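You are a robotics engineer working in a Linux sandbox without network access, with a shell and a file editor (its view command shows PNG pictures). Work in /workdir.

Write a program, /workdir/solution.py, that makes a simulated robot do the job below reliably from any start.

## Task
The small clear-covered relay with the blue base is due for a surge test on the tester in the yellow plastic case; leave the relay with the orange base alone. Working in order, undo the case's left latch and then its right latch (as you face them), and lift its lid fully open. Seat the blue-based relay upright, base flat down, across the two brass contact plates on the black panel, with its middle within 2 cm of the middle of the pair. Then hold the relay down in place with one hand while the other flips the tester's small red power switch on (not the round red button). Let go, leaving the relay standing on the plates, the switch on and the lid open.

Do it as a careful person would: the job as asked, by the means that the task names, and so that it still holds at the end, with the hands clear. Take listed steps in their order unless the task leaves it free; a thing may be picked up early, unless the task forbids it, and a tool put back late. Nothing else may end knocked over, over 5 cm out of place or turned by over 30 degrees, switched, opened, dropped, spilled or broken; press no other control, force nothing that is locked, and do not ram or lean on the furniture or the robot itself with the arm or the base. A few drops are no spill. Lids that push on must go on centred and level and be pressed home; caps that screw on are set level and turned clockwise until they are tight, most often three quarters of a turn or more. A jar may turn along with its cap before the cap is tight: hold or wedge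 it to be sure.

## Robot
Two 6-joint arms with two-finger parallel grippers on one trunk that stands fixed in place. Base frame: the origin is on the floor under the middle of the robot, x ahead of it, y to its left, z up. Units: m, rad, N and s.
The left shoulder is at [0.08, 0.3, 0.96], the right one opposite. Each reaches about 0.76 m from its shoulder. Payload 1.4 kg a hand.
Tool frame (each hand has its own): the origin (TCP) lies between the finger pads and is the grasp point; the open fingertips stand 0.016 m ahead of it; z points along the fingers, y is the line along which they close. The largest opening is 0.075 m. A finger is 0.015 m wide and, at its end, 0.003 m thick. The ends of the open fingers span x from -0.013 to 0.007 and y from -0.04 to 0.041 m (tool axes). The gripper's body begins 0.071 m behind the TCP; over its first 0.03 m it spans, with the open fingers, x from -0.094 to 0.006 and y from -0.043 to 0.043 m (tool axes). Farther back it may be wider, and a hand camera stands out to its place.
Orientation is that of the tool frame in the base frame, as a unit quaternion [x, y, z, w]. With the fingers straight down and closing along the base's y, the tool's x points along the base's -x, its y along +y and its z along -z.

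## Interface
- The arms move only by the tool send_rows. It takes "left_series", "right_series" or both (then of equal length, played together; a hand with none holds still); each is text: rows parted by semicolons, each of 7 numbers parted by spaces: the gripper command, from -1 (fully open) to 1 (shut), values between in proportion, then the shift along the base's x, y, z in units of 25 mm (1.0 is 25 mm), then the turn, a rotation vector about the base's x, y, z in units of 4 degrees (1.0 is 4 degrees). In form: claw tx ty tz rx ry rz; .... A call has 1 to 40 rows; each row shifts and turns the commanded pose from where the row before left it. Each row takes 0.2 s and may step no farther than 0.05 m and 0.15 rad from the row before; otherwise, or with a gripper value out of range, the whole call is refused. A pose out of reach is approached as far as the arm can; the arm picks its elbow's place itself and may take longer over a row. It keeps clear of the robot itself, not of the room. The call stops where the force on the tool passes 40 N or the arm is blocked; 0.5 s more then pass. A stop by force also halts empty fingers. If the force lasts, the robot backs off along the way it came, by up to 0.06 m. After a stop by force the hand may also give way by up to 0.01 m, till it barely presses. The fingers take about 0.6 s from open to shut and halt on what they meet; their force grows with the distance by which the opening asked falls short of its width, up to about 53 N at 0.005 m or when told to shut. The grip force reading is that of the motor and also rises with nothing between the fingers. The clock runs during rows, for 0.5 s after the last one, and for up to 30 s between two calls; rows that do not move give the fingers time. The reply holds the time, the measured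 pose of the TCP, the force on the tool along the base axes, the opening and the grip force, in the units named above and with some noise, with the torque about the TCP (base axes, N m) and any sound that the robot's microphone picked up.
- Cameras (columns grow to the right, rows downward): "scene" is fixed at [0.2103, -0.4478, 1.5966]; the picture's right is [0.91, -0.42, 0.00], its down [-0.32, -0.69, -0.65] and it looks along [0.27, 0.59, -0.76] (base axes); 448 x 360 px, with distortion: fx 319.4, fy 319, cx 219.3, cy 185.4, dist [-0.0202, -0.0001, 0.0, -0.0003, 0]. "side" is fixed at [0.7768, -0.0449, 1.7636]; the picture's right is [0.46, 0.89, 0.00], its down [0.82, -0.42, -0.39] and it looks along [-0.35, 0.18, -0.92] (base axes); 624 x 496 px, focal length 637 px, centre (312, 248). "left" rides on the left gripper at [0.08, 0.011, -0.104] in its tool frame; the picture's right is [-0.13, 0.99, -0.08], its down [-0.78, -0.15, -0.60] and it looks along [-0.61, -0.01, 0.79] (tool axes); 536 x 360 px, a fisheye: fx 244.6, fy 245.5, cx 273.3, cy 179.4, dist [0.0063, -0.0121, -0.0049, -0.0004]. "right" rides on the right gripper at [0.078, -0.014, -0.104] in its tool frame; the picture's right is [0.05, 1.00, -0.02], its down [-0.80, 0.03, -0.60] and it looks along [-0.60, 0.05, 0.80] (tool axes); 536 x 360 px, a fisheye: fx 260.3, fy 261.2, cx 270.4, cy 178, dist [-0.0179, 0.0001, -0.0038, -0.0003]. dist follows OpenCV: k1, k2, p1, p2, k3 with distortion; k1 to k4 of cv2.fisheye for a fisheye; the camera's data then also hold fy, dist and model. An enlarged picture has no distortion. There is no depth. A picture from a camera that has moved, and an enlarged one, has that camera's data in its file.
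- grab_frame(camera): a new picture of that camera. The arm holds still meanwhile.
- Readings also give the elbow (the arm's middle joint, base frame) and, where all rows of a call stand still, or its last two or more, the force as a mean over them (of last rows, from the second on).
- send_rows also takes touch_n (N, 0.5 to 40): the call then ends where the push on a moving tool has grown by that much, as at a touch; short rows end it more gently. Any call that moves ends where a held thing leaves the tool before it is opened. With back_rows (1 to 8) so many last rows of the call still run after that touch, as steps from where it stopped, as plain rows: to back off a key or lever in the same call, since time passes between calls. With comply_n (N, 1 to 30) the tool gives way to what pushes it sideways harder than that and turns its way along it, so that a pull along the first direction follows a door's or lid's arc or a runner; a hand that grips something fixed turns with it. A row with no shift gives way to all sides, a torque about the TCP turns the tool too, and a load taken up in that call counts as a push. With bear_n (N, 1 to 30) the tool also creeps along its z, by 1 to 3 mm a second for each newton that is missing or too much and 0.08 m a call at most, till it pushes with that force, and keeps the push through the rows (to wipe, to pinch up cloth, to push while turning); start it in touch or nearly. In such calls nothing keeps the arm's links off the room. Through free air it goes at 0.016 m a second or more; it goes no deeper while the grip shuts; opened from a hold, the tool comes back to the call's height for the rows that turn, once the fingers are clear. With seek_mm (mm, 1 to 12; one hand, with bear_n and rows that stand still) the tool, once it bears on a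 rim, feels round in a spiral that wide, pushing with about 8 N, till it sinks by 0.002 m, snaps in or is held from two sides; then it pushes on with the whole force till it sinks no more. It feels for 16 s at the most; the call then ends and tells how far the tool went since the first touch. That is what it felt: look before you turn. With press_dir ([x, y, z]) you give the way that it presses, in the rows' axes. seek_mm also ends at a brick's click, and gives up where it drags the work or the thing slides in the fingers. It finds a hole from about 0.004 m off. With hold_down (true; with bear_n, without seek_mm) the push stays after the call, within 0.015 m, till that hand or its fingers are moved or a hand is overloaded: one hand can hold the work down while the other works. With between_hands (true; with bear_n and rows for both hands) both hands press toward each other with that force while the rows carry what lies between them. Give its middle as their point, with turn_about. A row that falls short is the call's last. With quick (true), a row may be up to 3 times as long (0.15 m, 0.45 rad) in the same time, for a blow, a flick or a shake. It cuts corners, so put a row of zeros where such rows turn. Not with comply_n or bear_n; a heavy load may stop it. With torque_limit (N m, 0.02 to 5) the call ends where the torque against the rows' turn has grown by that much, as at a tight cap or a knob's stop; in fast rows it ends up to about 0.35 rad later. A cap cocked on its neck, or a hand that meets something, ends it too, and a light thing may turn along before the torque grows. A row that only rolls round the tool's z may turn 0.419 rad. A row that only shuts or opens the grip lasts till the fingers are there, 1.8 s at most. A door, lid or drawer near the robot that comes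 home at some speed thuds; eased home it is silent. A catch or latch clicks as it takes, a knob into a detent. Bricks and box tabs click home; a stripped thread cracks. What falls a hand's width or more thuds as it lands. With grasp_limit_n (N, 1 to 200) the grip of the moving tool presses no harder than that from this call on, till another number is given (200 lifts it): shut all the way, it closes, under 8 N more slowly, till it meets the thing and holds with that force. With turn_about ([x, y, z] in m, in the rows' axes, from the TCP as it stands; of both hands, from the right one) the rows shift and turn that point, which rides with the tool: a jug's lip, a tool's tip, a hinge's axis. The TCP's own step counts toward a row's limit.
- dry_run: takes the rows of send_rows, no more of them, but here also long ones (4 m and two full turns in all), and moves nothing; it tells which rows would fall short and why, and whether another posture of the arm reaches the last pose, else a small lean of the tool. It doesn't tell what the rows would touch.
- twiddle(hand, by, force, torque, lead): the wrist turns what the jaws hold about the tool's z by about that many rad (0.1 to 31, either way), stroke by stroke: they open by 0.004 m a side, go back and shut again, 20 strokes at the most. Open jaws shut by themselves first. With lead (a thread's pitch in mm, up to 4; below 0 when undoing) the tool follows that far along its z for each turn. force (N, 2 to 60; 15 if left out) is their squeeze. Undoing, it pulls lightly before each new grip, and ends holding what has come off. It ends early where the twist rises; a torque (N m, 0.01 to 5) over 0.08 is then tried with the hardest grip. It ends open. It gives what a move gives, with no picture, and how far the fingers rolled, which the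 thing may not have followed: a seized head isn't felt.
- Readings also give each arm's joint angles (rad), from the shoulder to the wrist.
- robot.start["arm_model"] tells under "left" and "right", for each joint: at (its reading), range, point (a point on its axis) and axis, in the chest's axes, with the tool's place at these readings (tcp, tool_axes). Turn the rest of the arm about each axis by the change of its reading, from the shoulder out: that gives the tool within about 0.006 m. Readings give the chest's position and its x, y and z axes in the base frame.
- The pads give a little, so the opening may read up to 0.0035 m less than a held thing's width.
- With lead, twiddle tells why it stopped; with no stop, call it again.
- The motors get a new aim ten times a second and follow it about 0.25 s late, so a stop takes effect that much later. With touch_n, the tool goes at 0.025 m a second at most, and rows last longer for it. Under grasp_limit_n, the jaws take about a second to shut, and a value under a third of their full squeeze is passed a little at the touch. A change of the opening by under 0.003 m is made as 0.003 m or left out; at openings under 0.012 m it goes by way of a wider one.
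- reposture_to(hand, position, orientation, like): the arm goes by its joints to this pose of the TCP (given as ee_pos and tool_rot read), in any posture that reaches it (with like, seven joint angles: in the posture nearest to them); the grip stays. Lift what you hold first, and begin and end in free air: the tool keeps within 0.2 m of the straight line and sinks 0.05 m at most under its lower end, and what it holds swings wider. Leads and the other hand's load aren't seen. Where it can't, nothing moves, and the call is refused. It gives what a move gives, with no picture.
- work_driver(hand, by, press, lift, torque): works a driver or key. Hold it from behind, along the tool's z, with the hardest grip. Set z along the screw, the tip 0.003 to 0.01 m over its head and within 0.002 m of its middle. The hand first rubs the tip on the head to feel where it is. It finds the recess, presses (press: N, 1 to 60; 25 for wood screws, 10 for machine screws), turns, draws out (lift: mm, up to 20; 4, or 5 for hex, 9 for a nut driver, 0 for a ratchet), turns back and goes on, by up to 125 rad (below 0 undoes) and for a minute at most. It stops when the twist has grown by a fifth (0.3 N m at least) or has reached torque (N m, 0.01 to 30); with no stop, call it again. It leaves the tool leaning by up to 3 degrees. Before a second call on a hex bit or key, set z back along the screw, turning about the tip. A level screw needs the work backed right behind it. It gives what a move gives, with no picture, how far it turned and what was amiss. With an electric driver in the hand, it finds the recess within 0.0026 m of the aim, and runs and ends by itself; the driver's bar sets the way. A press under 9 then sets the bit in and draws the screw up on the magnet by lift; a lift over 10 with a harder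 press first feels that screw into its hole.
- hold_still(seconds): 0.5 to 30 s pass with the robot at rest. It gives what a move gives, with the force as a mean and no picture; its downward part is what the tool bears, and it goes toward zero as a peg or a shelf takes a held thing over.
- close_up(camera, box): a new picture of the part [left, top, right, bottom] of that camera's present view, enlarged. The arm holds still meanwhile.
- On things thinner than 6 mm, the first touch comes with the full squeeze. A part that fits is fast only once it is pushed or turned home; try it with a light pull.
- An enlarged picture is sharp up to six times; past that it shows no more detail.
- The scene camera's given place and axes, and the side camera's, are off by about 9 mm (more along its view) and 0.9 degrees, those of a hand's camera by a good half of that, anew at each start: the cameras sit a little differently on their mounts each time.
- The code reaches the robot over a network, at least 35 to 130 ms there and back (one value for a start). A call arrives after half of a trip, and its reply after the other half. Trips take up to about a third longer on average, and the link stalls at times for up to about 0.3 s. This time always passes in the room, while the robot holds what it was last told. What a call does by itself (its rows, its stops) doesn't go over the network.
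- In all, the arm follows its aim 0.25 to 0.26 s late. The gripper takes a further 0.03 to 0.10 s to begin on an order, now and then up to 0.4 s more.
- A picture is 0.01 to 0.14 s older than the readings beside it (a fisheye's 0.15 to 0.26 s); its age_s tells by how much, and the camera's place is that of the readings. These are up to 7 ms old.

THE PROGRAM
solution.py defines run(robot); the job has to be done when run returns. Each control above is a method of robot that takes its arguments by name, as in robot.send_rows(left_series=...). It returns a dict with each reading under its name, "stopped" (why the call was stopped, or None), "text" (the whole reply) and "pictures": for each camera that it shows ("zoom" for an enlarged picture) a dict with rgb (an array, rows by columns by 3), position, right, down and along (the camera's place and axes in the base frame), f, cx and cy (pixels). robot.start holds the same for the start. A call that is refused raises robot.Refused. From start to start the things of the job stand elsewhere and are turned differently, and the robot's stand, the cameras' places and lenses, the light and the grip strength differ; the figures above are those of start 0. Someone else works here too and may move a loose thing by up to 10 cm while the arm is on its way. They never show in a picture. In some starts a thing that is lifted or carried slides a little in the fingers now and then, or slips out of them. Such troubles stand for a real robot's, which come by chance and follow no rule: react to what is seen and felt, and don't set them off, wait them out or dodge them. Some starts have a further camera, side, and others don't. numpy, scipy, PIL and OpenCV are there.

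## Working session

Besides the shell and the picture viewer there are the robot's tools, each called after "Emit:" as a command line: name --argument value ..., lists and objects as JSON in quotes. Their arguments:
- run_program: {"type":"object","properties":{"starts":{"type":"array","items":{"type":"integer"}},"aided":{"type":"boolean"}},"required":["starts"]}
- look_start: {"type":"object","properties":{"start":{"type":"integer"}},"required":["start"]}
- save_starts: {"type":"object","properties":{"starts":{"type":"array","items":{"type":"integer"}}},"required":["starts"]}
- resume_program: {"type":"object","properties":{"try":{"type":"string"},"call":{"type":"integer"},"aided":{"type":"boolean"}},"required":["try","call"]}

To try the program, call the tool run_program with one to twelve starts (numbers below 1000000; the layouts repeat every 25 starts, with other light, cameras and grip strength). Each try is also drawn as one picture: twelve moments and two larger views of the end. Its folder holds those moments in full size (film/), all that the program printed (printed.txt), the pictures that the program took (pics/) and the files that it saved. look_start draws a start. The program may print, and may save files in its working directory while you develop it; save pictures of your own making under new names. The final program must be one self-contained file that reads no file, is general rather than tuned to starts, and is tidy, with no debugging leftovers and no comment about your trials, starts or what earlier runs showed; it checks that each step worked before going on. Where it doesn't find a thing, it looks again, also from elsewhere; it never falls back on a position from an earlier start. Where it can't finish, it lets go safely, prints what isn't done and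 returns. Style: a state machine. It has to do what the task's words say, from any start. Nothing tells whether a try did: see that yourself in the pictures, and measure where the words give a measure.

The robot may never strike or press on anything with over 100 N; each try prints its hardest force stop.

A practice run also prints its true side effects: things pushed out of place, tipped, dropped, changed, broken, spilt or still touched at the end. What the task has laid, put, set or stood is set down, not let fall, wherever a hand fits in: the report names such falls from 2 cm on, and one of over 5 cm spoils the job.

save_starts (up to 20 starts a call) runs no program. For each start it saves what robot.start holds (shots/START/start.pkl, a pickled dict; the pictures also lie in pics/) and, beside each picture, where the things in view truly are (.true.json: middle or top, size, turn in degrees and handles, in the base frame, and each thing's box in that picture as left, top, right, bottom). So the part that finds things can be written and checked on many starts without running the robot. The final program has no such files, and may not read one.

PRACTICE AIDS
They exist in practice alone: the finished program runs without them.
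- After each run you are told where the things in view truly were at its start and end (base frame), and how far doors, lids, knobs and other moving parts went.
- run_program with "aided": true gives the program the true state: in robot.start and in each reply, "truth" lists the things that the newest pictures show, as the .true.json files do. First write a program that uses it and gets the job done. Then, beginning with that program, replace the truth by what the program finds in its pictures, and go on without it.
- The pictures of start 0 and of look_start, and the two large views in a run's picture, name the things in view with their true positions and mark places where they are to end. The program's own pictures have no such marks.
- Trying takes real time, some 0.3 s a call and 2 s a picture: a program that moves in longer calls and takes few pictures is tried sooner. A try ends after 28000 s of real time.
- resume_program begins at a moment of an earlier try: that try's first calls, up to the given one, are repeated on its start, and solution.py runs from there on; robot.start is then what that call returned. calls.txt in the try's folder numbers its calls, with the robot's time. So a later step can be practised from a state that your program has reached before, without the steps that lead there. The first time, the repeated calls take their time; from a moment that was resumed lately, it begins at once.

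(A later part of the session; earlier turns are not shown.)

```bash
cd /workdir && wc -l src/*.py && cat src/a_geometry.py src/b_sight.py
```

```text
  138 src/a_geometry.py
  293 src/b_sight.py
  315 src/c_motion.py
  212 src/d_scene.py
  511 src/e_job.py
 1469 total
"""Open the yellow tester, seat the blue-based relay on its plates, hold it down and switch the tester on.

The file has four parts: geometry, sight (models fitted to pictures), motion (the arms) and the job's state machine.
The tester's frame has its origin on the table under its middle, x to the right as one faces the latches, y to the
back and z up. A relay's frame has its origin in its middle and z from its base to its top. Units: m, rad and N.
"""
import collections
import copy
import enum
import itertools

import cv2
import numpy as np
from numpy.lib.stride_tricks import sliding_window_view
from scipy.sparse.csgraph import dijkstra
from scipy.spatial.transform import Rotation

# ---------------------------------------------------------------------------------------------------- geometry

MM = 0.001
DEG = np.pi / 180
X, Y, Z = np.eye(3)
norm = np.linalg.norm


def mm(*values):
    return np.array(values, float) * MM


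def unit(v):
    return v / np.maximum(norm(v, axis=-1, keepdims=True), 1e-12)


def turn(axis, angle=1.0):
    """The rotation matrix about an axis, or one for each of many angles."""
    return Rotation.from_rotvec(np.multiply.outer(angle, axis)).as_matrix()


def rotation_vector(R):
    return Rotation.from_matrix(R).as_rotvec()


def bearing(v):
    return np.arctan2(v[1], v[0])


class Pose:
    """A frame with origin p and axes R. Called with its own points, it gives them in the outer frame."""

    def __init__(self, p=(0, 0, 0), R=np.eye(3)):
        self.p, self.R = np.array(p, float), np.array(R, float)

    def __call__(self, points):
        return points @ self.R.T + self.p

    def __matmul__(self, inner):
        return Pose(self(inner.p), self.R @ inner.R)

    def local(self, points):
        return (points - self.p) @ self.R

    def inverse(self):
        return Pose(-self.p @ self.R, self.R.T)

    def shifted(self, by):
        return Pose(self.p + by, self.R)

    def levelled(self):
        return Pose(self.p, turn(Z, bearing(self.R[:, 0])))


def swing(pivot, R):
    """The motion that turns things by R about a pivot."""
    return Pose(pivot - R @ pivot, R)


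def block(low, high, radius=0.0):
    """The corner points of a box with rounded edges; the arguments are in mm."""
    low, high = np.minimum(low, high) + radius, np.maximum(low, high) - radius
    octant = unit(np.array([d for d in itertools.product((0, 0.5, 1), repeat=3) if max(d) == 1]))
    corners = [np.where(np.array(signs) > 0, high, low) + radius * octant * signs
               for signs in itertools.product((-1, 1), repeat=3)]
    return np.unique(np.vstack(corners), axis=0) * MM


# The build of the tester, in its own frame.
HINGE = mm(0, 113, 100)
LID_OPEN = 105 * DEG
LATCH_X = {"left": -99, "right": 99}
HASP_PIVOT = mm(0, -122.6, 68)
RIB_X = (-132, -66, 66, 132)
HANDLE = mm(0, -146.5, 61.5)
HANDLE_KNOTS = [block((x - 8, y - 8, 53.5), (x + 8, y + 8, 69.5), 8)
                for x, y in ((-50, -105), (-50, -139.5), (-43, -146.5), (43, -146.5), (50, -139.5), (50, -105))]
BODY = ([np.vstack([block((-150.5, -111, 0), (150.5, 111, 90), 15), block((-150.5, -111, 90), (150.5, 111, 99), 3)]),
         block((-154.7, -111, 93), (154.7, 111, 99), 2)]
        + [np.vstack(pair) for pair in zip(HANDLE_KNOTS, HANDLE_KNOTS[1:])]
        + [block((x - 3, -120, 11.5), (x + 3, -105, 97.5), 2) for x in RIB_X]
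        + [block((x - 9, -124.5, 60), (x + 9, -105, 92), 2) for x in LATCH_X.values()])
LID = ([np.vstack([block((-150.5, -111, 104), (150.5, 110, 144), 10), block((-150, -111, 101), (150, 109, 107), 3)]),
        block((-154.7, -111, 101), (154.7, 109, 107), 2)]
       + [block((x - 3, -117, 103), (x + 3, 110, 146.8), 3) for x in RIB_X]
       + [block((x - 7, -127, 105), (x + 7, -105, 115)) for x in LATCH_X.values()])
SEAM = block((-154.8, -111, 97), (154.8, 110, 103))
WELL = [block((-132.3, -92.5, 82), (132.3, 92.5, 82)), block((-143, -105, 99), (143, 105, 99))]
PANEL_HEIGHT = 0.082
PLATES = mm(75, 0, 84)
PLATE_PAIR = PLATES + block((-42.4, -37.8, -2), (42.4, 37.8, 0))
DISPLAY = block((-111, 27, 84), (-9, 55, 84))
FIRE_BUTTON = np.vstack([mm(-40, -45, z) + turn(Z, np.arange(16) * np.pi / 8) @ mm(9.2, 0, 0) for z in (83.5, 90.5)])
SWITCH_PIVOT = mm(-100, -35, 84)
SWITCH_THROW = 18 * DEG
LEVER = block((-7.2, -2.5, 0), (7.2, 2.5, 23.3), 2)

RELAY_HALF = mm(18, 18, 29)
RELAY_BASE = block((-18, -18, -26.5), (18, 18, -17), 1)
RELAY_COVER = block((-17.5, -17.5, -18), (17.5, 17.5, 29), 2)


def lid_swing(angle):
    return swing(HINGE, turn(X, -angle))


def on_hasp(name, angle, radius):
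    """The point so far out along a latch's hasp when that has swung open by an angle."""
    return HASP_PIVOT + LATCH_X[name] * MM * X + turn(X, angle) @ Z * radius


def lever(on):
    return Pose(SWITCH_PIVOT, turn(X, -SWITCH_THROW if on else SWITCH_THROW))(LEVER)


def fingers(gap):
    """The ends of the two fingers, then their roots, in the tool frame."""
    sections = [[(x, y, z) for x in edges for y in (0.1, thickness)]
                for z, edges, thickness in ((16, (5.4, -5), 1.8), (-12, (9, -25), 6.6), (-71, (9, -94), 30))]
    halves = [np.array(a + b) * MM + gap / 2 * Y for a, b in zip(sections, sections[1:])]
    return [half * [1, side, 1] for half in halves for side in (1, -1)]


# ------------------------------------------------------------------------------------------------------- sight

def yellow(r, g, b):
    return np.minimum(np.minimum(r - b, 2.5 * (g - b)), 4 * (r - 0.9 * g)) / (r + 100)


def not_yellow(r, g, b):
    return 0.4 - yellow(r, g, b)


def blue(r, g, b):
    return np.minimum(b - r, 2 * (b - g)) / (b + 15)


def red(r, g, b):
    return (r - g - 1.5 * np.maximum(g - b, 0)) / (r + 30)


def orange(r, g, b):
    return np.minimum(r - b, 2 * (r - 1.3 * g)) / (r + 30)


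class View:
    """A picture with the pose and the lens of the camera that took it."""

    def __init__(self, picture):
        axes = np.column_stack([picture[key] for key in ("right", "down", "along")])
        self.pose = Pose(picture["position"], Rotation.from_matrix(axes).as_matrix())
        self.rgb = cv2.GaussianBlur(np.asarray(picture["rgb"], np.float32), (0, 0), 0.7)
        self.size = np.array(self.rgb.shape[1::-1])
        self.f = picture["f"]
        self.focal = np.array([self.f, picture.get("fy", self.f)])
        self.centre = np.array([picture["cx"], picture["cy"]]) - 0.5
        self.fisheye = picture.get("model") == "fisheye"
        self.dist = np.array(picture.get("dist", (0, 0)), float)[:4 if self.fisheye else 2]
        self.hidden = []
        self.edge_of_field = np.cos(0.47 * self.size[0] / self.f) if self.fisheye else 0.0

    def spread(self, angle):
        """How far from the picture's centre, in focal lengths, the lens puts a ray at an angle to its axis."""
        r = np.minimum(angle, 1.45) if self.fisheye else np.tan(np.minimum(angle, 1.3))
        return r * (1 + sum(k * np.minimum(r, 1.3) ** (2 * i + 2) for i, k in enumerate(self.dist)))

    def project(self, points):
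        d = self.pose.local(points)
        angle = np.arctan2(norm(d[..., :2], axis=-1), d[..., 2])
        return self.centre + self.focal * unit(d[..., :2]) * self.spread(angle)[..., None]

    def rays(self, pixels):
        flat, table = (pixels - self.centre) / self.focal, np.linspace(0, 1.3, 500)
        angle = np.interp(norm(flat, axis=-1), self.spread(table), table)[..., None]
        return np.concatenate([unit(flat) * np.sin(angle), np.cos(angle)], -1) @ self.pose.R.T

    def hide(self, parts):
        """The same view, disregarding the picture where these convex parts are."""
        view = copy.copy(self)
        view.hidden = self.hidden + [Cone(self.pose.local(part), np.zeros(3)) for part in parts]
        return view

    def sample(self, points):
        """Red, green and blue as seen toward rows of points; NaN outside the picture and where it is hidden."""
        pixels = self.project(points).astype(np.float32)
        seen = cv2.remap(self.rgb, pixels, None, cv2.INTER_LINEAR, borderValue=(np.nan,) * 3)
        rays = unit(self.pose.local(points))
        seen[covered(self.hidden, rays, 4 / self.f) | (rays[..., 2] < self.edge_of_field)] = np.nan
        return np.moveaxis(seen, -1, 0)


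class Cone:
    """The outline of a convex part as seen from an eye: its corners, and the outward normal of each side."""

    def __init__(self, part, eye):
        rays = part - eye
        axis = unit(unit(rays).mean(0))
        for _ in range(20):
            worst = unit(rays[np.argmin(unit(rays) @ axis)])
            if worst @ axis > 0.05:
                break
            axis = unit(axis + 0.1 * worst)
        u = unit(np.cross(axis, np.eye(3)[np.argmin(abs(axis))]))
        flat = rays @ np.column_stack([u, np.cross(axis, u)]) / np.maximum(rays @ axis, 1e-4)[:, None]
        self.corners = rays[cv2.convexHull(flat.astype(np.float32), returnPoints=False).ravel()]
        self.normals = unit(np.cross(np.roll(self.corners, -1, 0), self.corners))

    def covers(self, rays, slack=0.0):
        return (unit(rays) @ self.normals.T).max(-1) < slack

    def rim(self, spacing):
        """Rays spread evenly along the outline, with their normals."""
        ends = np.roll(self.corners, -1, 0)
        spans = norm(unit(ends) - unit(self.corners), axis=1)
        place = np.interp(np.arange(spacing / 2, spans.sum(), spacing), np.r_[0, spans.cumsum()],
                          np.arange(len(spans) + 1))
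        side, share = place.astype(int), (place % 1)[:, None]
        a, b = self.corners[side], ends[side]
        weight_a, weight_b = (1 - share) / norm(a, axis=1)[:, None], share / norm(b, axis=1)[:, None]
        return (a * weight_a + b * weight_b) / (weight_a + weight_b), self.normals[side]


def covered(cones, rays, slack=0.0):
    hit = np.zeros(rays.shape[:-1], bool)
    for cone in cones:
        hit |= cone.covers(rays, slack)
    return hit


EDGE_PLACES = np.arange(-8, 9)


def edge_profiles(view, colour, points, normals, step):
    """How clearly a colour (None: any) ends at EDGE_PLACES, in steps of that angle along each point's normal."""
    rays = points - view.pose.p
    across = points[:, None] + (normals * norm(rays, axis=1)[:, None])[:, None] * np.arange(-11.5, 12)[:, None] * step
    one, two = (view.sample(across + side * step * np.cross(rays, normals)[:, None]) for side in (-0.7, 0.7))
    seen = (one + two) / 2
    strength = norm(sliding_window_view(seen, 8, axis=2) @ [0, 0, 0.2, 0.8, -0.8, -0.2, 0, 0], axis=0)
    slant = norm(sliding_window_view(one - two, 8, axis=2) @ [0, 0, 0, 0.5, 0.5, 0, 0, 0], axis=0)
    strength = np.maximum(strength - (1 if colour else 2.5) * slant, 0)
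    strength /= norm(np.nan_to_num(seen), axis=0).max(1, keepdims=True) + 30
    if colour:
        tint = sliding_window_view(np.log(np.clip(colour(*seen), 0.08, 1) + 0.1), 8, axis=1)
        strength *= np.clip((tint[..., :3].max(-1) - tint[..., 5:].mean(-1)) / 0.4, 0, 1)
    else:
        strength = np.maximum(strength - 0.015, 0)
    nearby = sliding_window_view(np.pad(strength, ((0, 0), (2, 2)), "edge"), 5, axis=1).max(-1)
    return (strength / (nearby + 1e-6)) ** 3 * nearby / (nearby + 0.02)


class Shape:
    """Convex parts of one colour. A well (its floor and its mouth) is a hollow in them with a floor of another."""

    def __init__(self, colour, parts, well=()):
        self.colour, self.parts, self.well = colour, parts, well

    def outline(self, eye, spacing):
        """Points round the shape as seen from an eye, and the normals that lead off the shape there."""
        cones, well = [Cone(part, eye) for part in self.parts], [Cone(part, eye) for part in self.well]
        found = []
        for cone in cones:
            rays, normals = cone.rim(spacing)
            free = ~covered([other for other in cones if other is not cone], rays, -1e-5)
            found.append(np.hstack([rays + eye, normals])[free])
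        for cone, other in zip(well, well[::-1]):
            rays, normals = cone.rim(spacing)
            found.append(np.hstack([rays + eye, -normals])[other.covers(rays)])
        return np.hsplit(np.vstack(found), 2)

    def trace(self, view, pose, spacing, step):
        """The outline of the shape at a pose, and the edges that a view has near it."""
        points, normals = self.outline(pose.local(view.pose.p), spacing)
        points, normals = pose(points), normals @ pose.R.T
        return points, normals, edge_profiles(view, self.colour, points, normals, step)


def tester_model(lid_angle):
    """The shut tester, or the open one with what is on its panel."""
    if not lid_angle:
        return [Shape(yellow, BODY + LID + [SEAM])]
    return [Shape(yellow, BODY + [lid_swing(lid_angle)(part) for part in LID], WELL),
            Shape(yellow, [PLATE_PAIR]), Shape(None, [DISPLAY]), Shape(red, [FIRE_BUTTON])]


def relay_model(colour):
    return [Shape(None, [RELAY_BASE, RELAY_COVER]), Shape(colour, [RELAY_BASE])]


def fit(view, model, guess, shift, tilt, pivot=None, search=0.03, starts=1):
    """Move a model (a list of shapes) from a guessed pose till its outlines lie on the edges of their colours.

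    shift and tilt tell how far the guess may be off, along and about the base's axes (about the pivot), and search
    tells that as an angle in the picture. Gives the pose and its support: how much of the outline lies on an edge.
    """
    pivot = guess.p if pivot is None else pivot
    spread = np.r_[np.broadcast_to(shift, 3), np.broadcast_to(tilt, 3)]
    pixel = 1 / view.f
    spacing = np.arctan(norm(np.ptp(np.vstack(model[0].parts), axis=0)) / norm(guess.p - view.pose.p)) / 100

    def moved(change):
        return swing(pivot, turn(change[3:] * spread[3:])).shifted(change[:3] * spread[:3]) @ guess

    results = []
    for change in np.vstack([np.zeros(6), np.random.default_rng(0).normal(0, 0.7, (starts - 1, 6))]):
        for step in np.r_[np.geomspace(max(search / 6, pixel), pixel, 5), pixel]:
            pose, before = moved(change), change
            traces = [shape.trace(view, pose, spacing, step) for shape in model]
            points, normals, edges = (np.vstack(column) for column in zip(*traces))
            in_view, edges = np.isfinite(edges[:, 8]).sum(), np.nan_to_num(edges)
            slopes = np.hstack([normals, np.cross(points - pivot, normals)]) * spread
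            slopes /= norm(points - view.pose.p, axis=1)[:, None] * step
            for width in np.geomspace(4, 1, 12):
                apart = EDGE_PLACES - (slopes @ (change - before))[:, None]
                pull = edges * np.exp(-(apart / width) ** 2 / 2)
                miss = (pull * apart).sum(1) / (pull.sum(1) + 1e-9)
                weighted = slopes.T * 0.1 * pull.max(1)
                change = change + np.linalg.solve(weighted @ slopes + np.eye(6), weighted @ miss - change)
        support = (edges * (abs(apart) < 1.5)).max(1).sum() / max(in_view, 0.3 * len(points))
        results.append((moved(change), support - 0.003 * change @ change))
    return best_of(results)


def blobs(view, mask):
    """The patches of a mask, largest first: the ray to each and its solid angle."""
    _, _, stats, middles = cv2.connectedComponentsWithStats(mask.astype(np.uint8))
    rays, beside, below = (view.rays(middles[1:] + pixel) for pixel in ((0, 0), (1, 0), (0, 1)))
    sizes = stats[1:, cv2.CC_STAT_AREA] * norm(np.cross(beside - rays, below - rays), axis=1)
    return [(rays[i], sizes[i]) for i in np.argsort(-sizes)[:40] if not covered(view.hidden, rays[i] @ view.pose.R)]


def best_of(findings):
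    return max(findings, key=lambda finding: finding[1], default=(None, 0.0))


def find_tester(view):
    """The shut tester's pose, without any guess, and its support."""
    findings = []
    for ray, size in blobs(view, yellow(*cv2.split(view.rgb)) > 0.27)[:2]:
        shown_area = 0.066 * abs(ray[2]) + 0.042 * norm(ray[:2])
        for hidden_share in (0, 0.3):
            middle = view.pose.p + ray * np.sqrt(shown_area * (1 - hidden_share) / size)
            if norm(middle[:2]) < 1.2:
                findings += [fit(view, tester_model(0), Pose(middle - 0.072 * Z, turn(Z, yaw)), 0.1, 0.3 * Z, search=0.08)
                             for yaw in bearing(middle) + np.arange(-170, -9, 20) * DEG]
    return best_of(findings)


def resting_axes():
    """Guesses at the ways a relay can rest: upright (the first three), on its top, and on a side."""
    square, around = np.arange(3) * 30 * DEG, np.arange(12) * 30 * DEG
    return np.vstack([turn(Z, square), turn(Z, square) @ turn(X, np.pi), turn(Z, around) @ turn(X, np.pi / 2)])


def relay_likeness(view, colour, pose):
    """From 0 to 1: whether a relay at a pose would have the colour on its base, and not on the far end of its cover."""
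    eye = pose.local(view.pose.p)
    face = np.array([mm(18, y, -21) for y in range(-14, 15, 7)])
    sides = [face @ R.T for R in turn(Z, np.arange(4) * np.pi / 2) if eye @ R[:, 0] > 0.3 * norm(eye[:2])]
    top = np.array([mm(x, y, 29) for x in (-10, 0, 10) for y in (-10, 0, 10)])
    base_tint, top_tint = (np.nan_to_num(colour(*view.sample(pose(points)[None]))) for points in (np.vstack(sides), top))
    return np.clip((base_tint - max(np.median(top_tint), 0)) / 0.2, 0, 1).mean()


def find_relay(view, colour, tester, floor, inside, ways):
    """A relay with a base of that colour that rests at a height in the tester's frame, in a place that is inside."""
    tint = colour(*cv2.split(view.rgb))
    findings = []
    for ray, size in blobs(view, (tint > 0.17) & (tint > cv2.blur(np.maximum(tint, 0), (61, 61)) + 0.1)):
        for R in ways:
            middle_height = tester.p[2] + floor + abs(R[2]) @ RELAY_HALF
            base = R @ RELAY_BASE.mean(0) - 0.01 * abs(R[2, 2]) * unit(ray * [1, 1, 0])
            distance = (middle_height + base[2] - view.pose.p[2]) / min(ray[2], -0.01)
            guess = Pose(view.pose.p + ray * distance - base, R)
            if ray[2] < -0.15 and 2e-5 < size * distance ** 2 < 2.5e-3 and inside(tester.local(guess.p)):
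                pose, support = fit(view, relay_model(colour), guess, mm(15, 15, 4), 0.4 * Z, search=0.015 / distance)
                in_view = np.isfinite(view.sample(pose(np.vstack([RELAY_BASE, RELAY_COVER]))[None])).mean()
                findings.append((pose, support * np.sqrt(in_view * relay_likeness(view, colour, pose))))
        if len(findings) > 50:
            break
    return best_of(findings)


def hasp_angle(view, tester, name):
    """How far a hasp stands open, from its yellow legs and tab against the table; 0 if it doesn't show there."""
    frame = np.array([(x, 0, r) for x in (-11, 11) for r in (34, 40, 46)] + [(x, -5, 51) for x in (-8, -4, 0, 4, 8)])
    around = np.array([(x, 0, r) for x in (-20, 0, 20) for r in (32, 38)])
    angles, scores = np.arange(0, 170, 4) * DEG, []
    body = [Cone(tester(part), view.pose.p) for part in BODY + LID]
    for angle in angles:
        points = (tester @ Pose(on_hasp(name, 0, 0), turn(X, angle)))(np.vstack([frame, around]) * MM)
        points = points + np.arange(-3, 4)[:, None, None] * MM * tester.R[:, 0]
        tint = np.ma.masked_invalid(np.maximum(yellow(*view.sample(points)), 0))
        tint[covered(body, points - view.pose.p, 0.01)] = np.ma.masked
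        contrast = np.clip((tint[:, :len(frame)] - np.ma.median(tint[:, len(frame):])) / 0.15, 0, 1)
        scores.append(np.ma.filled(contrast, 0).mean(1).max())
    return angles[np.argmax(scores)] if max(scores) > 0.45 else 0.0


def lid_angle(view, tester):
    """How far the lid stands open."""
    def support(angle):
        return fit(view, [Shape(yellow, LID)], tester @ lid_swing(angle), 0.001, 0, search=0.01)[1]

    rough = max(np.arange(0, 106, 5) * DEG, key=support)
    return max(rough + np.arange(-4, 5) * DEG, key=support) if rough else 0.0


def find_lever(view, tester):
    """Whether the switch's red lever leans back (on), and the tester's pose as the lever tells it."""
    (off, off_support), (on, on_support) = (fit(view, [Shape(red, [lever(state)])], tester, 0.0015, 0) for state in (0, 1))
    if max(off_support, on_support) < 0.25:
        return None, tester
    return (True, on) if on_support > off_support else (False, off)
```

```bash
cd /workdir && cat src/c_motion.py
```

```text
# ------------------------------------------------------------------------------------------------------ motion

JOINT_LOW = np.array([-2.58, -1.536, 0.24, -1.536, -1.536, -2.059])
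JOINT_HIGH = np.array([2.58, 2.059, 3.054, 1.536, 1.536, 2.059])
STIFFNESS = np.array([80, 80, 80, 10, 10, 10.0])
SHOULDER_OUT, UPPER_ARM, FOREARM, FOREARM_BEND, WRIST_LINK = 0.02, 0.264, 0.25224, 0.24017, 0.074
WRIST_TO_TCP = mm(44, 0, 166.3)
TIP = mm(0, 0, 16)
FULL_OPENING = 0.075

# Spheres (x, y, z, radius in mm, tool frame) that wrap one finger, whose pad is at y = 0, and the rest of the hand.
FINGER_SPHERES = np.array([(3, 2, 14, 2), (-3, 2, 14, 2), (3, 3, 2, 3), (-13, 3, 2, 3), (3, 4, -10, 4),
                           (-23, 4, -10, 4), (-10, 4, -10, 4), (0, 7, -25, 7), (-17, 7, -25, 7), (-35, 7, -26, 7),
                           (-3, 10, -45, 11), (-28, 10, -45, 11), (-54, 10, -45, 11), (-82, 10, -60, 11)]) * MM
HAND_SPHERES = np.array([(x, y, -84, 18) for x in (-10, -44, -78) for y in (-30, 0, 30)]
                        + [(-44, 0, -115, 36), (-44, 0, -165, 42), (40, 0, -125, 15), (5, 0, -135, 15)]) * MM
CAMERA_RADIUS = 0.021


class Setback(Exception):
    """A step could not be done, or did not have its effect."""


def tool_axes(heading, tilt, roll=0.0):
    """The tool's axes when its fingers lean by tilt from straight down toward a heading; takes arrays too."""
    return turn(Z, heading) @ turn(Y, np.pi - np.asarray(tilt)) @ turn(Z, roll)


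def grid(*ranges):
    """Every combination of some lists of angles in degrees, as one flat array in radians for each list."""
    return [values.ravel() * DEG for values in np.meshgrid(*ranges)]


class Box:
    """An obstacle: a box with corners given in mm in the frame of a pose."""

    def __init__(self, pose, low, high):
        self.pose, self.half = pose @ Pose((mm(*low) + mm(*high)) / 2), (mm(*high) - mm(*low)) / 2

    def distance(self, points):
        beyond = abs(self.pose.local(points)) - self.half
        return norm(np.maximum(beyond, 0), axis=-1) + np.minimum(beyond.max(-1), 0)


class Balls:
    """An obstacle made of spheres."""

    def __init__(self, centres, radii):
        self.centres, self.radii = centres, radii

    def distance(self, points):
        squares = (points ** 2).sum(-1)[..., None] - 2 * points @ self.centres.T + (self.centres ** 2).sum(-1)
        return (np.sqrt(np.maximum(squares, 0)) - self.radii).min(-1)


class Rig:
    """The link to the robot: it keeps the newest readings and the sounds heard."""

    def __init__(self, robot):
        self.robot, self.readings, self.sounds = robot, dict(robot.start), []

    def call(self, control, **arguments):
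        try:
            reply = getattr(self.robot, control)(**arguments)
        except self.robot.Refused as refusal:
            raise Setback(f"{control} was refused: {refusal}") from None
        self.readings.update(reply)
        if reply.get("heard"):
            self.sounds.append(str(reply["heard"]))
        return reply

    def clicked(self):
        return "click" in " ".join(self.sounds)


class Camera:
    """One of the robot's cameras. Its views get the pose that it is believed to have."""

    def __init__(self, rig, name):
        self.rig, self.name, self.whole = rig, name, View(rig.robot.start["pictures"][name])

    def view(self, point=None, radius=None):
        """A new view; with a point and a radius, an enlarged one of that ball if it is in sight."""
        picture = None
        if point is not None:
            half = self.whole.f * np.arctan(radius / norm(point - self.whole.pose.p))
            low, high = np.clip(self.whole.project(point) + [[-half], [half]], 0, self.whole.size).astype(int)
            if (high - low).min() > max(half / 2, 12):
                reply = self.rig.call("close_up", camera=self.name, box=low.tolist() + high.tolist())
                picture = reply["pictures"]["zoom"]
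        view = View(picture or self.rig.call("grab_frame", camera=self.name)["pictures"][self.name])
        view.pose = self.whole.pose
        return view


class Arm:
    """One arm. Its methods take and give true poses: the readings, corrected by what the hand's camera last saw."""

    def __init__(self, rig, side):
        self.rig, self.side = rig, side
        self.foot = np.add(rig.readings["chest position"], [*rig.readings["arm_model"][side]["point"][0][:2], 0])
        self.offset, self.skew = np.zeros(3), np.eye(3)
        self.aim = self.reading()
        self.opening = min(self.gap(), FULL_OPENING)
        self.camera = Camera(rig, side)
        self.mount = self.aim.inverse() @ self.camera.whole.pose
        self.load = np.zeros((0, 4))

    def reading(self):
        readings = self.rig.readings
        return Pose(readings[self.side + "_ee_pos"], Rotation.from_quat(readings[self.side + "_tool_rot"]).as_matrix())

    def corrected(self, pose):
        return Pose(pose.p + self.offset, pose.R @ self.skew)

    def pose(self):
        return self.corrected(self.reading())

    def gap(self):
        return self.rig.readings[self.side + "_opening"]

    def distance(self, point):
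        return norm((point - self.foot)[:2])

    def joints(self, p, R):
        """The joint angles for a tool pose, or for many. Beyond the arm's reach the elbow comes out of its range."""
        R = R @ self.skew.T
        wrist = p - self.offset - R @ WRIST_TO_TCP - self.foot
        yaw = np.arctan2(wrist[..., 1], wrist[..., 0])
        M = turn(Z, -yaw) @ R
        pitch = np.arctan2(M[..., 0, 2], M[..., 2, 2]) % (2 * np.pi)
        out = np.hypot(wrist[..., 0], wrist[..., 1]) - SHOULDER_OUT - WRIST_LINK * np.sin(pitch)
        up = wrist[..., 2] - WRIST_LINK * np.cos(pitch)
        cosine = (out ** 2 + up ** 2 - UPPER_ARM ** 2 - FOREARM ** 2) / (2 * UPPER_ARM * FOREARM)
        bend = np.arccos(np.clip(cosine, -1, 1))
        lift = np.arctan2(out, up) - np.arctan2(FOREARM * np.sin(bend), UPPER_ARM + FOREARM * np.cos(bend))
        elbow = bend + FOREARM_BEND - np.maximum(cosine - 1, 0)
        return np.stack([yaw, lift, elbow, pitch - lift - elbow, -np.arcsin(np.clip(M[..., 1, 2], -1, 1)),
                         np.arctan2(M[..., 1, 0], M[..., 1, 1])], -1)

    def links(self, q):
        """For joint angles: the TCP, the tool's axes, and the places of shoulder, elbow and wrist."""
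        plane = turn(Z, q[..., 0])
        pitches = np.cumsum(q[..., 1:4], -1) - [0, FOREARM_BEND, 0]
        places = [self.foot + self.offset + SHOULDER_OUT * plane[..., 0]]
        for i, length in enumerate((UPPER_ARM, FOREARM, WRIST_LINK)):
            pitch = pitches[..., i, None]
            places.append(places[-1] + length * (np.sin(pitch) * plane[..., 0] + np.cos(pitch) * Z))
        R = plane @ turn(Y, pitches[..., 2]) @ turn(X, q[..., 4]) @ turn(Z, q[..., 5])
        return places[-1] + R @ WRIST_TO_TCP, R @ self.skew, places[:3]

    def posture(self, pose=None):
        pose = pose or self.pose()
        return self.joints(pose.p, pose.R)

    def spheres(self, q, opening):
        """The centres and radii of spheres that wrap the fingers (first), the hand, its load and the arm."""
        finger = FINGER_SPHERES + [0, opening / 2, 0, 0]
        hand = np.vstack([finger, finger * [1, -1, 1, 1], HAND_SPHERES, [*self.mount.p, CAMERA_RADIUS], self.load])
        p, R, (shoulder, elbow, wrist) = self.links(q)
        arm = [elbow + share * (wrist - elbow) for share in (0, 0.25, 0.5, 0.75, 1)] + [(shoulder + 2 * elbow) / 3]
        centres = np.concatenate([p[..., None, :] + hand[:, :3] @ np.swapaxes(R, -1, -2), np.stack(arm, -2)], -2)
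        return centres, np.r_[hand[:, 3], [0.045] * len(arm)]

    def clearance(self, q, obstacles, opening, touched=()):
        """The arm's distance from each obstacle and, leaving out the fingers, from each thing they may touch."""
        centres, radii = self.spheres(q, opening)
        skip = 2 * len(FINGER_SPHERES)
        gaps = [(thing.distance(centres) - radii).min(-1) for thing in obstacles]
        gaps += [(thing.distance(centres[..., skip:, :]) - radii[skip:]).min(-1) for thing in touched]
        return np.stack(gaps, -1)

    def parts(self):
        """The fingers, the hand's body, the forearm and the upper arm, as convex parts that can hide things."""
        pose, (_, _, (shoulder, elbow, wrist)) = self.pose(), self.links(self.posture())
        hand = fingers(self.gap()) + [block((-94, -48, -101), (9, 48, -71)), block((-84, -38, -210), (-4, 38, -101))]
        knob = block((-40, -40, -40), (40, 40, 40))
        return [pose(part) for part in hand] + [np.vstack([knob + elbow, knob + end]) for end in (wrist, shoulder)]

    def view(self, point=None, radius=None):
        self.camera.whole.pose = self.pose() @ self.mount
        return self.camera.view(point, radius)

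    def correct(self, motion):
        """Take note that the hand is really where that motion would put it."""
        pose, reading = motion @ self.pose(), self.reading()
        self.offset, self.skew = pose.p - reading.p, reading.R.T @ pose.R

    def send(self, poses, rest=0, **options):
        """Command one row for each pose, and some more that stand still."""
        claw = np.clip(1 - 2 * self.opening / FULL_OPENING, -1, 1)
        aims = [Pose(pose.p - self.offset, pose.R @ self.skew.T) for pose in poses]
        aims += [aims[-1] if aims else self.aim] * rest
        for first in range(0, len(aims), 40):
            batch = aims[first:first + 40]
            rows = [np.r_[claw, (b.p - a.p) / 0.025, rotation_vector(b.R @ a.R.T) / (4 * DEG)]
                    for a, b in zip([self.aim] + batch, batch)]
            series = ";".join(" ".join(f"{value:.5f}" for value in row) for row in rows)
            reply = self.rig.call("send_rows", **{self.side + "_series": series}, **options)
            stopped = reply["stopped"] or next((reply[key] for key in reply if "out of reach" in key), None)
            self.aim = self.reading() if stopped else batch[-1]
            if stopped:
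                raise Setback(f"the {self.side} arm was stopped: {stopped}")

    def line(self, *goals, step=0.012, **options):
        """Move the commanded pose straight from goal to goal, at most a step in each row."""
        poses = []
        for a, b in zip((self.corrected(self.aim),) + goals, goals):
            spin = rotation_vector(b.R @ a.R.T)
            count = int(max(norm(b.p - a.p) / step, norm(spin) / min(6 * step, 0.13))) + 1
            poses += [Pose(a.p + (b.p - a.p) * k / count, turn(spin, k / count) @ a.R) for k in range(1, count + 1)]
        self.send(poses, **options)

    def grip(self, opening, **options):
        self.opening = opening
        self.send([], rest=3, **options)

    def settle(self, goal, tolerance=0.002, tries=5):
        """In free air, lead the soft joints on till the tool has really got to a goal close by."""
        for _ in range(tries):
            now, aim = self.pose(), self.corrected(self.aim)
            if norm(goal.p - now.p) < tolerance:
                break
            if norm(goal.p - aim.p) > 0.04:
                raise Setback(f"something holds the {self.side} hand back")
            self.line(Pose(aim.p + 0.8 * (goal.p - now.p), turn(rotation_vector(goal.R @ now.R.T), 0.5) @ aim.R))

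    def nudge(self, by, **options):
        self.line(self.corrected(self.aim).shifted(by), **options)

    def reach(self, goal, **options):
        """Go straight to a goal through free air."""
        self.line(goal)
        self.settle(goal, **options)

    def feel(self, goal, direction, doubt):
        """Creep along a direction, keeping to the line through a goal. True if something near the goal stops it."""
        trail = []
        for _ in range(30):
            miss = goal.p - self.pose().p
            trail.append(miss @ direction)
            if trail[-1] < -doubt:
                return False
            steps = 2 if trail[-1] < 0.004 else 3
            if len(trail) > steps + 1 and np.ptp(trail[-1 - steps:]) < (0.0012 * steps if trail[-1] < doubt else MM):
                return trail[-1] < doubt
            aside = miss - trail[-1] * direction
            self.nudge(direction * np.clip((trail[-1] - 0.004) / 2, 0.003, 0.012) + 0.5 * aside * (norm(aside) > MM))
        return False

    def leaning(self, pose, force):
        """The pose to command so that the springy joints push with a force while the tool stays at a pose."""
        q = self.posture(pose)
        levers = (self.links(q + 1e-5 * np.eye(6))[0] - self.links(q)[0]) / 1e-5
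        return Pose(*self.links(q + levers @ force / STIFFNESS)[:2])

    def relax(self):
        """Stop pushing: command the pose that the tool is at."""
        self.line(self.pose())

    def route(self, goal, obstacles, opening, room):
        """Postures that lead to a goal with that much room to spare, found on a small random map; else None."""
        ends = np.clip([self.posture(), self.posture(goal)], JOINT_LOW, JOINT_HIGH)
        end_room = self.clearance(ends, obstacles, opening) - 0.003
        metric = np.array([0.6, 0.6, 0.4, 0.25, 0.2, 0.1])

        def free(q):
            away = norm((q[:, None] - ends) * metric, axis=-1)[..., None]
            return (self.clearance(q, obstacles, opening) > np.minimum((end_room + 4 * room * away).min(1), room)).all(1)

        random = np.random.default_rng(0)
        p, R, _ = self.links(ends[0] + random.uniform(-0.3, 1.3, (300, 1)).clip(0, 1) * (ends[1] - ends[0]))
        wide = random.uniform(0.1, 1, (300, 1))
        via = self.joints(p + wide * (random.normal(0, 0.08, (300, 3)) + 0.2 * Z + 0.2 * (self.foot - p)), R)
        via = np.clip(via + wide * random.normal(0, 0.1, via.shape), JOINT_LOW + 0.1, JOINT_HIGH - 0.1)
        nodes = np.vstack([ends, via[free(via)][:70]])
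        lengths = norm((nodes[:, None] - nodes) * metric, axis=-1)
        costs, cleared = lengths + 0.03, set()
        while True:
            total, parent = dijkstra(costs, indices=1, return_predecessors=True)
            if np.isinf(total[0]):
                return None
            chain = [0]
            while chain[-1] != 1:
                chain.append(parent[chain[-1]])
            legs = {(a, b): np.linspace(nodes[a], nodes[b], int(lengths[a, b] / 0.012) + 2)[1:]
                    for a, b in zip(chain, chain[1:])}
            for (a, b), leg in legs.items():
                if (a, b) in cleared or free(leg).all():
                    cleared.add((a, b))
                else:
                    costs[a, b] = costs[b, a] = np.inf
            if cleared.issuperset(legs):
                return np.vstack(list(legs.values()))

    def travel(self, goal, obstacles, opening=None, speed=1.0):
        """Go to a goal round the obstacles, easing off at both ends."""
        opening = self.opening if opening is None else opening
        for room in (0.03, 0.02, 0.01):
            way = self.route(goal, obstacles, max(opening, self.gap()), room)
            if way is not None:
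                break
        else:
            raise Setback(f"the {self.side} arm has no free way")
        way = np.vstack([self.posture(), way])
        p, R, _ = self.links(way)
        spins = norm(rotation_vector(R[1:] @ np.swapaxes(R[:-1], 1, 2)), axis=1)
        rows = np.r_[0, np.maximum(norm(np.diff(p, axis=0), axis=1) / 0.04, spins / 0.12).cumsum()] / speed
        paces = np.arange(int(rows[-1]) + 3)
        paces = np.minimum(np.minimum(paces, paces[::-1]) + 1, 3).cumsum()
        q = np.column_stack([np.interp(paces / paces[-1] * rows[-1], rows, column) for column in way.T])
        self.opening = opening
        self.line(*(Pose(*pose) for pose in zip(*self.links(q)[:2])), step=0.048)
```

```bash
cd /workdir && cat src/d_scene.py
```

```text
# ------------------------------------------------------------------------------------------------------- scene

TESTER_SUPPORT, RELAY_SUPPORT, FINGER_SUPPORT = 0.5, 0.38, 0.25
# How far each joint has to stay, and likes to stay, from its low and its high end. A straight elbow is hard to steer.
LEAST_SLACK = np.array([0.05, 0.05, 0.5, 0.05, 0.05, 0.03] + [0.05, 0.05, 0.2, 0.05, 0.05, 0.03])
EASY_SLACK = np.array([0.2, 0.2, 0.95, 0.3, 0.3, 0.15] + [0.2, 0.2, 0.6, 0.3, 0.3, 0.15])
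FORECOURT = mm(80, -250, 20)


def relay_box(pose):
    return Box(pose, -RELAY_HALF / MM, RELAY_HALF / MM)


class Scene:
    """The arms and cameras, what they have seen of the things on the table, and safe ways among those things.

    The tester's pose is the reference: every camera is lined up with it before its picture is used.
    """

    def __init__(self, robot):
        self.rig = Rig(robot)
        self.left, self.right = self.arms = [Arm(self.rig, side) for side in ("left", "right")]
        self.cameras = [Camera(self.rig, name) for name in ("side", "scene") if name in robot.start["pictures"]]
        self.lookouts = []
        self.tester, self.relay, self.orange = None, None, None
        self.lid = 0.0
        self.random, self.variety = np.random.default_rng(0), 0.0

    def other(self, arm):
        return self.right if arm is self.left else self.left

    def nearest(self, point):
        """How far a point is from the nearer shoulder."""
        return min(arm.distance(point) for arm in self.arms)

    def back(self):
        """The heading from the tester's front to its back."""
        return bearing(self.tester.R[:, 1])

    def obstacles(self, arm, ignored=()):
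        """What an arm has to keep off, by name. The table to the right of the job's things counts as taken."""
        other, tester = self.other(arm), self.tester
        centres, radii = other.spheres(other.posture(), other.opening)
        things = {"arm": Balls(centres, radii + 0.055),
                  "trunk": Box(Pose(self.rig.readings["chest position"]), (-130, -500, -200), (130, 500, -70)),
                  "shoulder": Box(Pose(arm.foot), (-70, -70, -70), (70, 70, 60))}
        if tester:
            relays = {name: pose for name, pose in (("relay", self.relay), ("orange", self.orange)) if pose}
            right_end = max([tester.local(pose.p)[0] / MM + 60 for pose in relays.values()] + [205])
            things.update({name: relay_box(pose) for name, pose in relays.items()},
                          table=Box(tester, (-2000, -2000, -200), (2000, 2000, 0)),
                          body=Box(tester, (-155, -122, 0), (155, 115, 100)),
                          handle=Box(tester, (-58, -155, 50), (58, -110, 70)),
                          hasps=Box(tester, (-113, -135, 15), (113, -110, 70)),
                          lid=Box(tester @ lid_swing(self.lid), (-155, -117, 100), (155, 115, 147)),
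                          switch=Box(tester, (-108, -46, 84), (-92, -24, 107)),
                          beside=Box(tester, (220, -150, 0), (800, 400, 280)),
                          beyond=Box(tester, (right_end, -360, 0), (800, -150, 280)))
        return {name: thing for name, thing in things.items() if name not in ignored}

    def strain(self, arm, p, R, opening, touched=(), ignored=()):
        """What it costs an arm to take each of many poses: more near its limits or a thing, and infinite beyond."""
        q, things = arm.joints(p, R), self.obstacles(arm, ignored)
        slack = np.hstack([q - JOINT_LOW, JOINT_HIGH - q])
        able = (slack > LEAST_SLACK / (1 + self.variety)).all(-1)
        cost = np.where(able, 3 * np.maximum(EASY_SLACK - slack, 0).sum(-1), np.inf)
        if able.any():
            touched = [things.pop(name) for name in touched if name in things]
            room = arm.clearance(q[able], things.values(), opening, touched)
            cost[able] += np.where(room.min(-1) > 0.003, 40 * np.maximum(0.025 - room, 0).sum(-1), np.inf)
        return cost + self.variety * self.random.random(len(cost))

    def travel(self, arm, goal, opening=None, **options):
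        things = list(self.obstacles(arm).values())
        if self.tester:
            things.append(Box(self.tester, (-2000, -2000, -200), (2000, 2000, 2 * RELAY_HALF[2] / MM)))
        arm.travel(goal, things, opening, **options)

    def park(self, arm):
        """Draw an arm back over its shoulder, out of the way of the other arm and of the cameras."""
        heading = bearing(self.tester.p - arm.foot) if self.tester else arm.posture()[0]
        heading = np.clip(heading, *((-0.5, 1.5) if arm is self.left else (-1.5, 0.5)))
        home = Pose(arm.foot + turn(Z, heading) @ [0.25, 0, 0.13], tool_axes(heading, 25 * DEG))
        if not self.tester and arm.pose().p[2] < arm.foot[2]:
            arm.nudge(0.1 * Z - 0.02 * turn(Z, heading) @ X, step=0.025)
        if norm(home.p - arm.pose().p) > 0.06:
            self.travel(arm, home)

    def turn_camera_on(self, arm, point, distance, opening=FULL_OPENING):
        """Bring a hand's camera to where it looks past the fingertips at a point, from about that distance."""
        swerve, tilt, farther = grid(range(-45, 46, 15), range(-10, 61, 10), range(15))
        R = tool_axes(bearing(point - arm.foot) + swerve, tilt)
        extra = 0.025 * farther / DEG
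        p = point + R @ unit(arm.mount.p) * (distance - norm(arm.mount.p) + extra)[:, None]
        cost = self.strain(arm, p, R, opening) + abs(swerve) + abs(tilt - 10 * DEG) + 5 * extra
        if np.isinf(cost.min()):
            raise Setback(f"the {arm.side} hand has no place to look from")
        self.travel(arm, Pose(p[cost.argmin()], R[cost.argmin()]), opening)

    def masked(self, view):
        return view.hide(self.left.parts() + self.right.parts())

    def calibrate(self, arm):
        """Find how the camera sits on a hand from its fingertips, seen against the yellow tester."""
        middle = self.tester(mm(0, 0, 120))
        self.turn_camera_on(arm, middle, 0.3, np.interp(arm.distance(middle), (0.7, 1.0), (FULL_OPENING, 0.04)))
        view = arm.view()
        view.pose = arm.mount
        pose, support = fit(view, [Shape(not_yellow, fingers(arm.gap())[:2])], Pose(), 0.008, 0.005, search=0.1, starts=3)
        if support < FINGER_SUPPORT:
            raise Setback(f"the {arm.side} fingertips don't show against the tester")
        arm.mount = pose.inverse() @ arm.mount

    def register(self, arm):
        """Find where a hand really is from its picture of the tester. Gives that picture."""
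        view = self.masked(arm.view())
        pose, support = fit(view, tester_model(self.lid), self.tester, 0.02, 0.05, arm.pose().p, search=0.1, starts=6)
        motion = self.tester @ pose.inverse()
        if support < TESTER_SUPPORT or norm(motion(arm.pose().p) - arm.pose().p) > 0.06:
            raise Setback(f"the {arm.side} hand doesn't see the tester where it was")
        arm.correct(motion)
        view.pose = motion @ view.pose
        return view

    def find_tester(self):
        """Find the shut tester with the fixed cameras or, failing that, by looking round with the hands."""
        findings = [(camera, *find_tester(self.masked(camera.view()))) for camera in self.cameras]
        findings = [(camera, pose) for camera, pose, support in findings if support > TESTER_SUPPORT]
        self.tester = findings[0][1] if findings else self.look_round()
        self.lookouts = [camera for camera, _ in findings]
        for camera, pose in findings:
            camera.whole.pose = self.tester @ pose.inverse() @ camera.whole.pose

    def look_round(self):
        for heading in (0, 0.6, -0.6, 1.2, -1.2):
            arm = self.left if heading >= 0 else self.right
            self.travel(arm, Pose(arm.foot + turn(Z, heading) @ [0.33, 0, 0.17], tool_axes(heading, 20 * DEG)))
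            pose, support = find_tester(self.masked(arm.view()))
            if support > 0.6 * TESTER_SUPPORT:
                return pose
        raise Setback("the tester isn't in sight")

    def track_tester(self):
        """Look whether the tester still stands where it stood, and follow it if it doesn't."""
        for eye in self.lookouts + self.arms:
            if eye in self.arms:
                self.turn_camera_on(eye, self.tester(mm(0, 0, 100)), 0.42)
            view = self.masked(eye.view())
            for spread, starts in ((0.01, 1), (0.07, 25)):
                pose, support = fit(view, tester_model(self.lid), self.tester, spread * (X + Y), 3 * spread * Z,
                                    search=0.05, starts=starts)
                if support > TESTER_SUPPORT + 0.1 * (starts == 1):
                    if norm(pose(HANDLE) - self.tester(HANDLE)) + norm(pose(HINGE) - self.tester(HINGE)) > 0.008:
                        self.move_tester(pose)
                    return
        raise Setback("the tester isn't in sight")

    def on_panel(self, pose):
        return pose is not None and self.tester.local(pose.p)[2] > PANEL_HEIGHT

    def move_tester(self, pose):
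        if self.on_panel(self.relay):
            self.relay = pose @ self.tester.inverse() @ self.relay
        self.tester = pose

    def measure_lid(self, arm):
        """See with a hand's camera how far the lid stands open."""
        view = self.masked(arm.view())
        models = [Shape(yellow, BODY)], [Shape(yellow, BODY, WELL)] + tester_model(LID_OPEN)[1:]
        body, _ = best_of(fit(view, model, self.tester, 0.02, 0.05, arm.pose().p, search=0.1, starts=4) for model in models)
        angle = lid_angle(view, body)
        self.lid = LID_OPEN if angle > LID_OPEN - 3.5 * DEG else angle

    def spot(self, view, colour, expected=None):
        """The relay with a base of that colour, on the table or on the panel, if a view shows it."""
        tester, findings = self.tester, []
        if expected:
            pose, support = fit(view, relay_model(colour), expected, 0.008, 0.15 * Z, search=0.08, starts=4)
            if support > 1.4 * RELAY_SUPPORT:
                return pose
        view = view.hide([(tester @ lid_swing(self.lid))(LID[0])])
        floors = [(view.hide([tester(BODY[0]), tester(np.vstack(HANDLE_KNOTS))]), 0,
                   lambda p: norm(p - mm(50, -120, 0)) < 0.38)]
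        if self.lid and colour is blue:
            floors.append((view, PANEL_HEIGHT, lambda p: all(abs(p[:2]) < (0.14, 0.1))))
        for ways in np.split(resting_axes(), [3])[:1 + (colour is blue)]:
            findings += [find_relay(seen, colour, tester, floor, inside, ways) for seen, floor, inside in floors]
            pose, support = best_of(findings)
            if support > 1.3 * RELAY_SUPPORT:
                break
        return pose if support > RELAY_SUPPORT else None

    def search(self, colour, thorough):
        """Look for a relay with the fixed cameras and the nearer hand; if thorough, with both hands and farther round."""
        places = [FORECOURT] + [mm(0, 0, 100)] * bool(self.lid)
        looks = [(camera, place) for camera in self.lookouts for place in places]
        places += [mm(x, y, 20) for x, y in ((-100, -250), (200, -200), (80, -350), (-220, -80))] * thorough
        hands = sorted(self.arms, key=lambda arm: arm.distance(self.tester(FORECOURT)))[:1 + thorough]
        looks += [(arm, place) for arm in hands for place in places]
        if self.variety:
            looks.sort(key=lambda look: look[0] is not hands[0])
        for eye, place in looks:
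            if eye in self.arms:
                self.park(self.other(eye))
                self.turn_camera_on(eye, self.tester(place), 0.3)
            view = eye.view() if eye in self.arms else eye.view(self.tester(place), 0.24)
            found = self.spot(self.masked(view), colour)
            if found:
                return found
        return None
```

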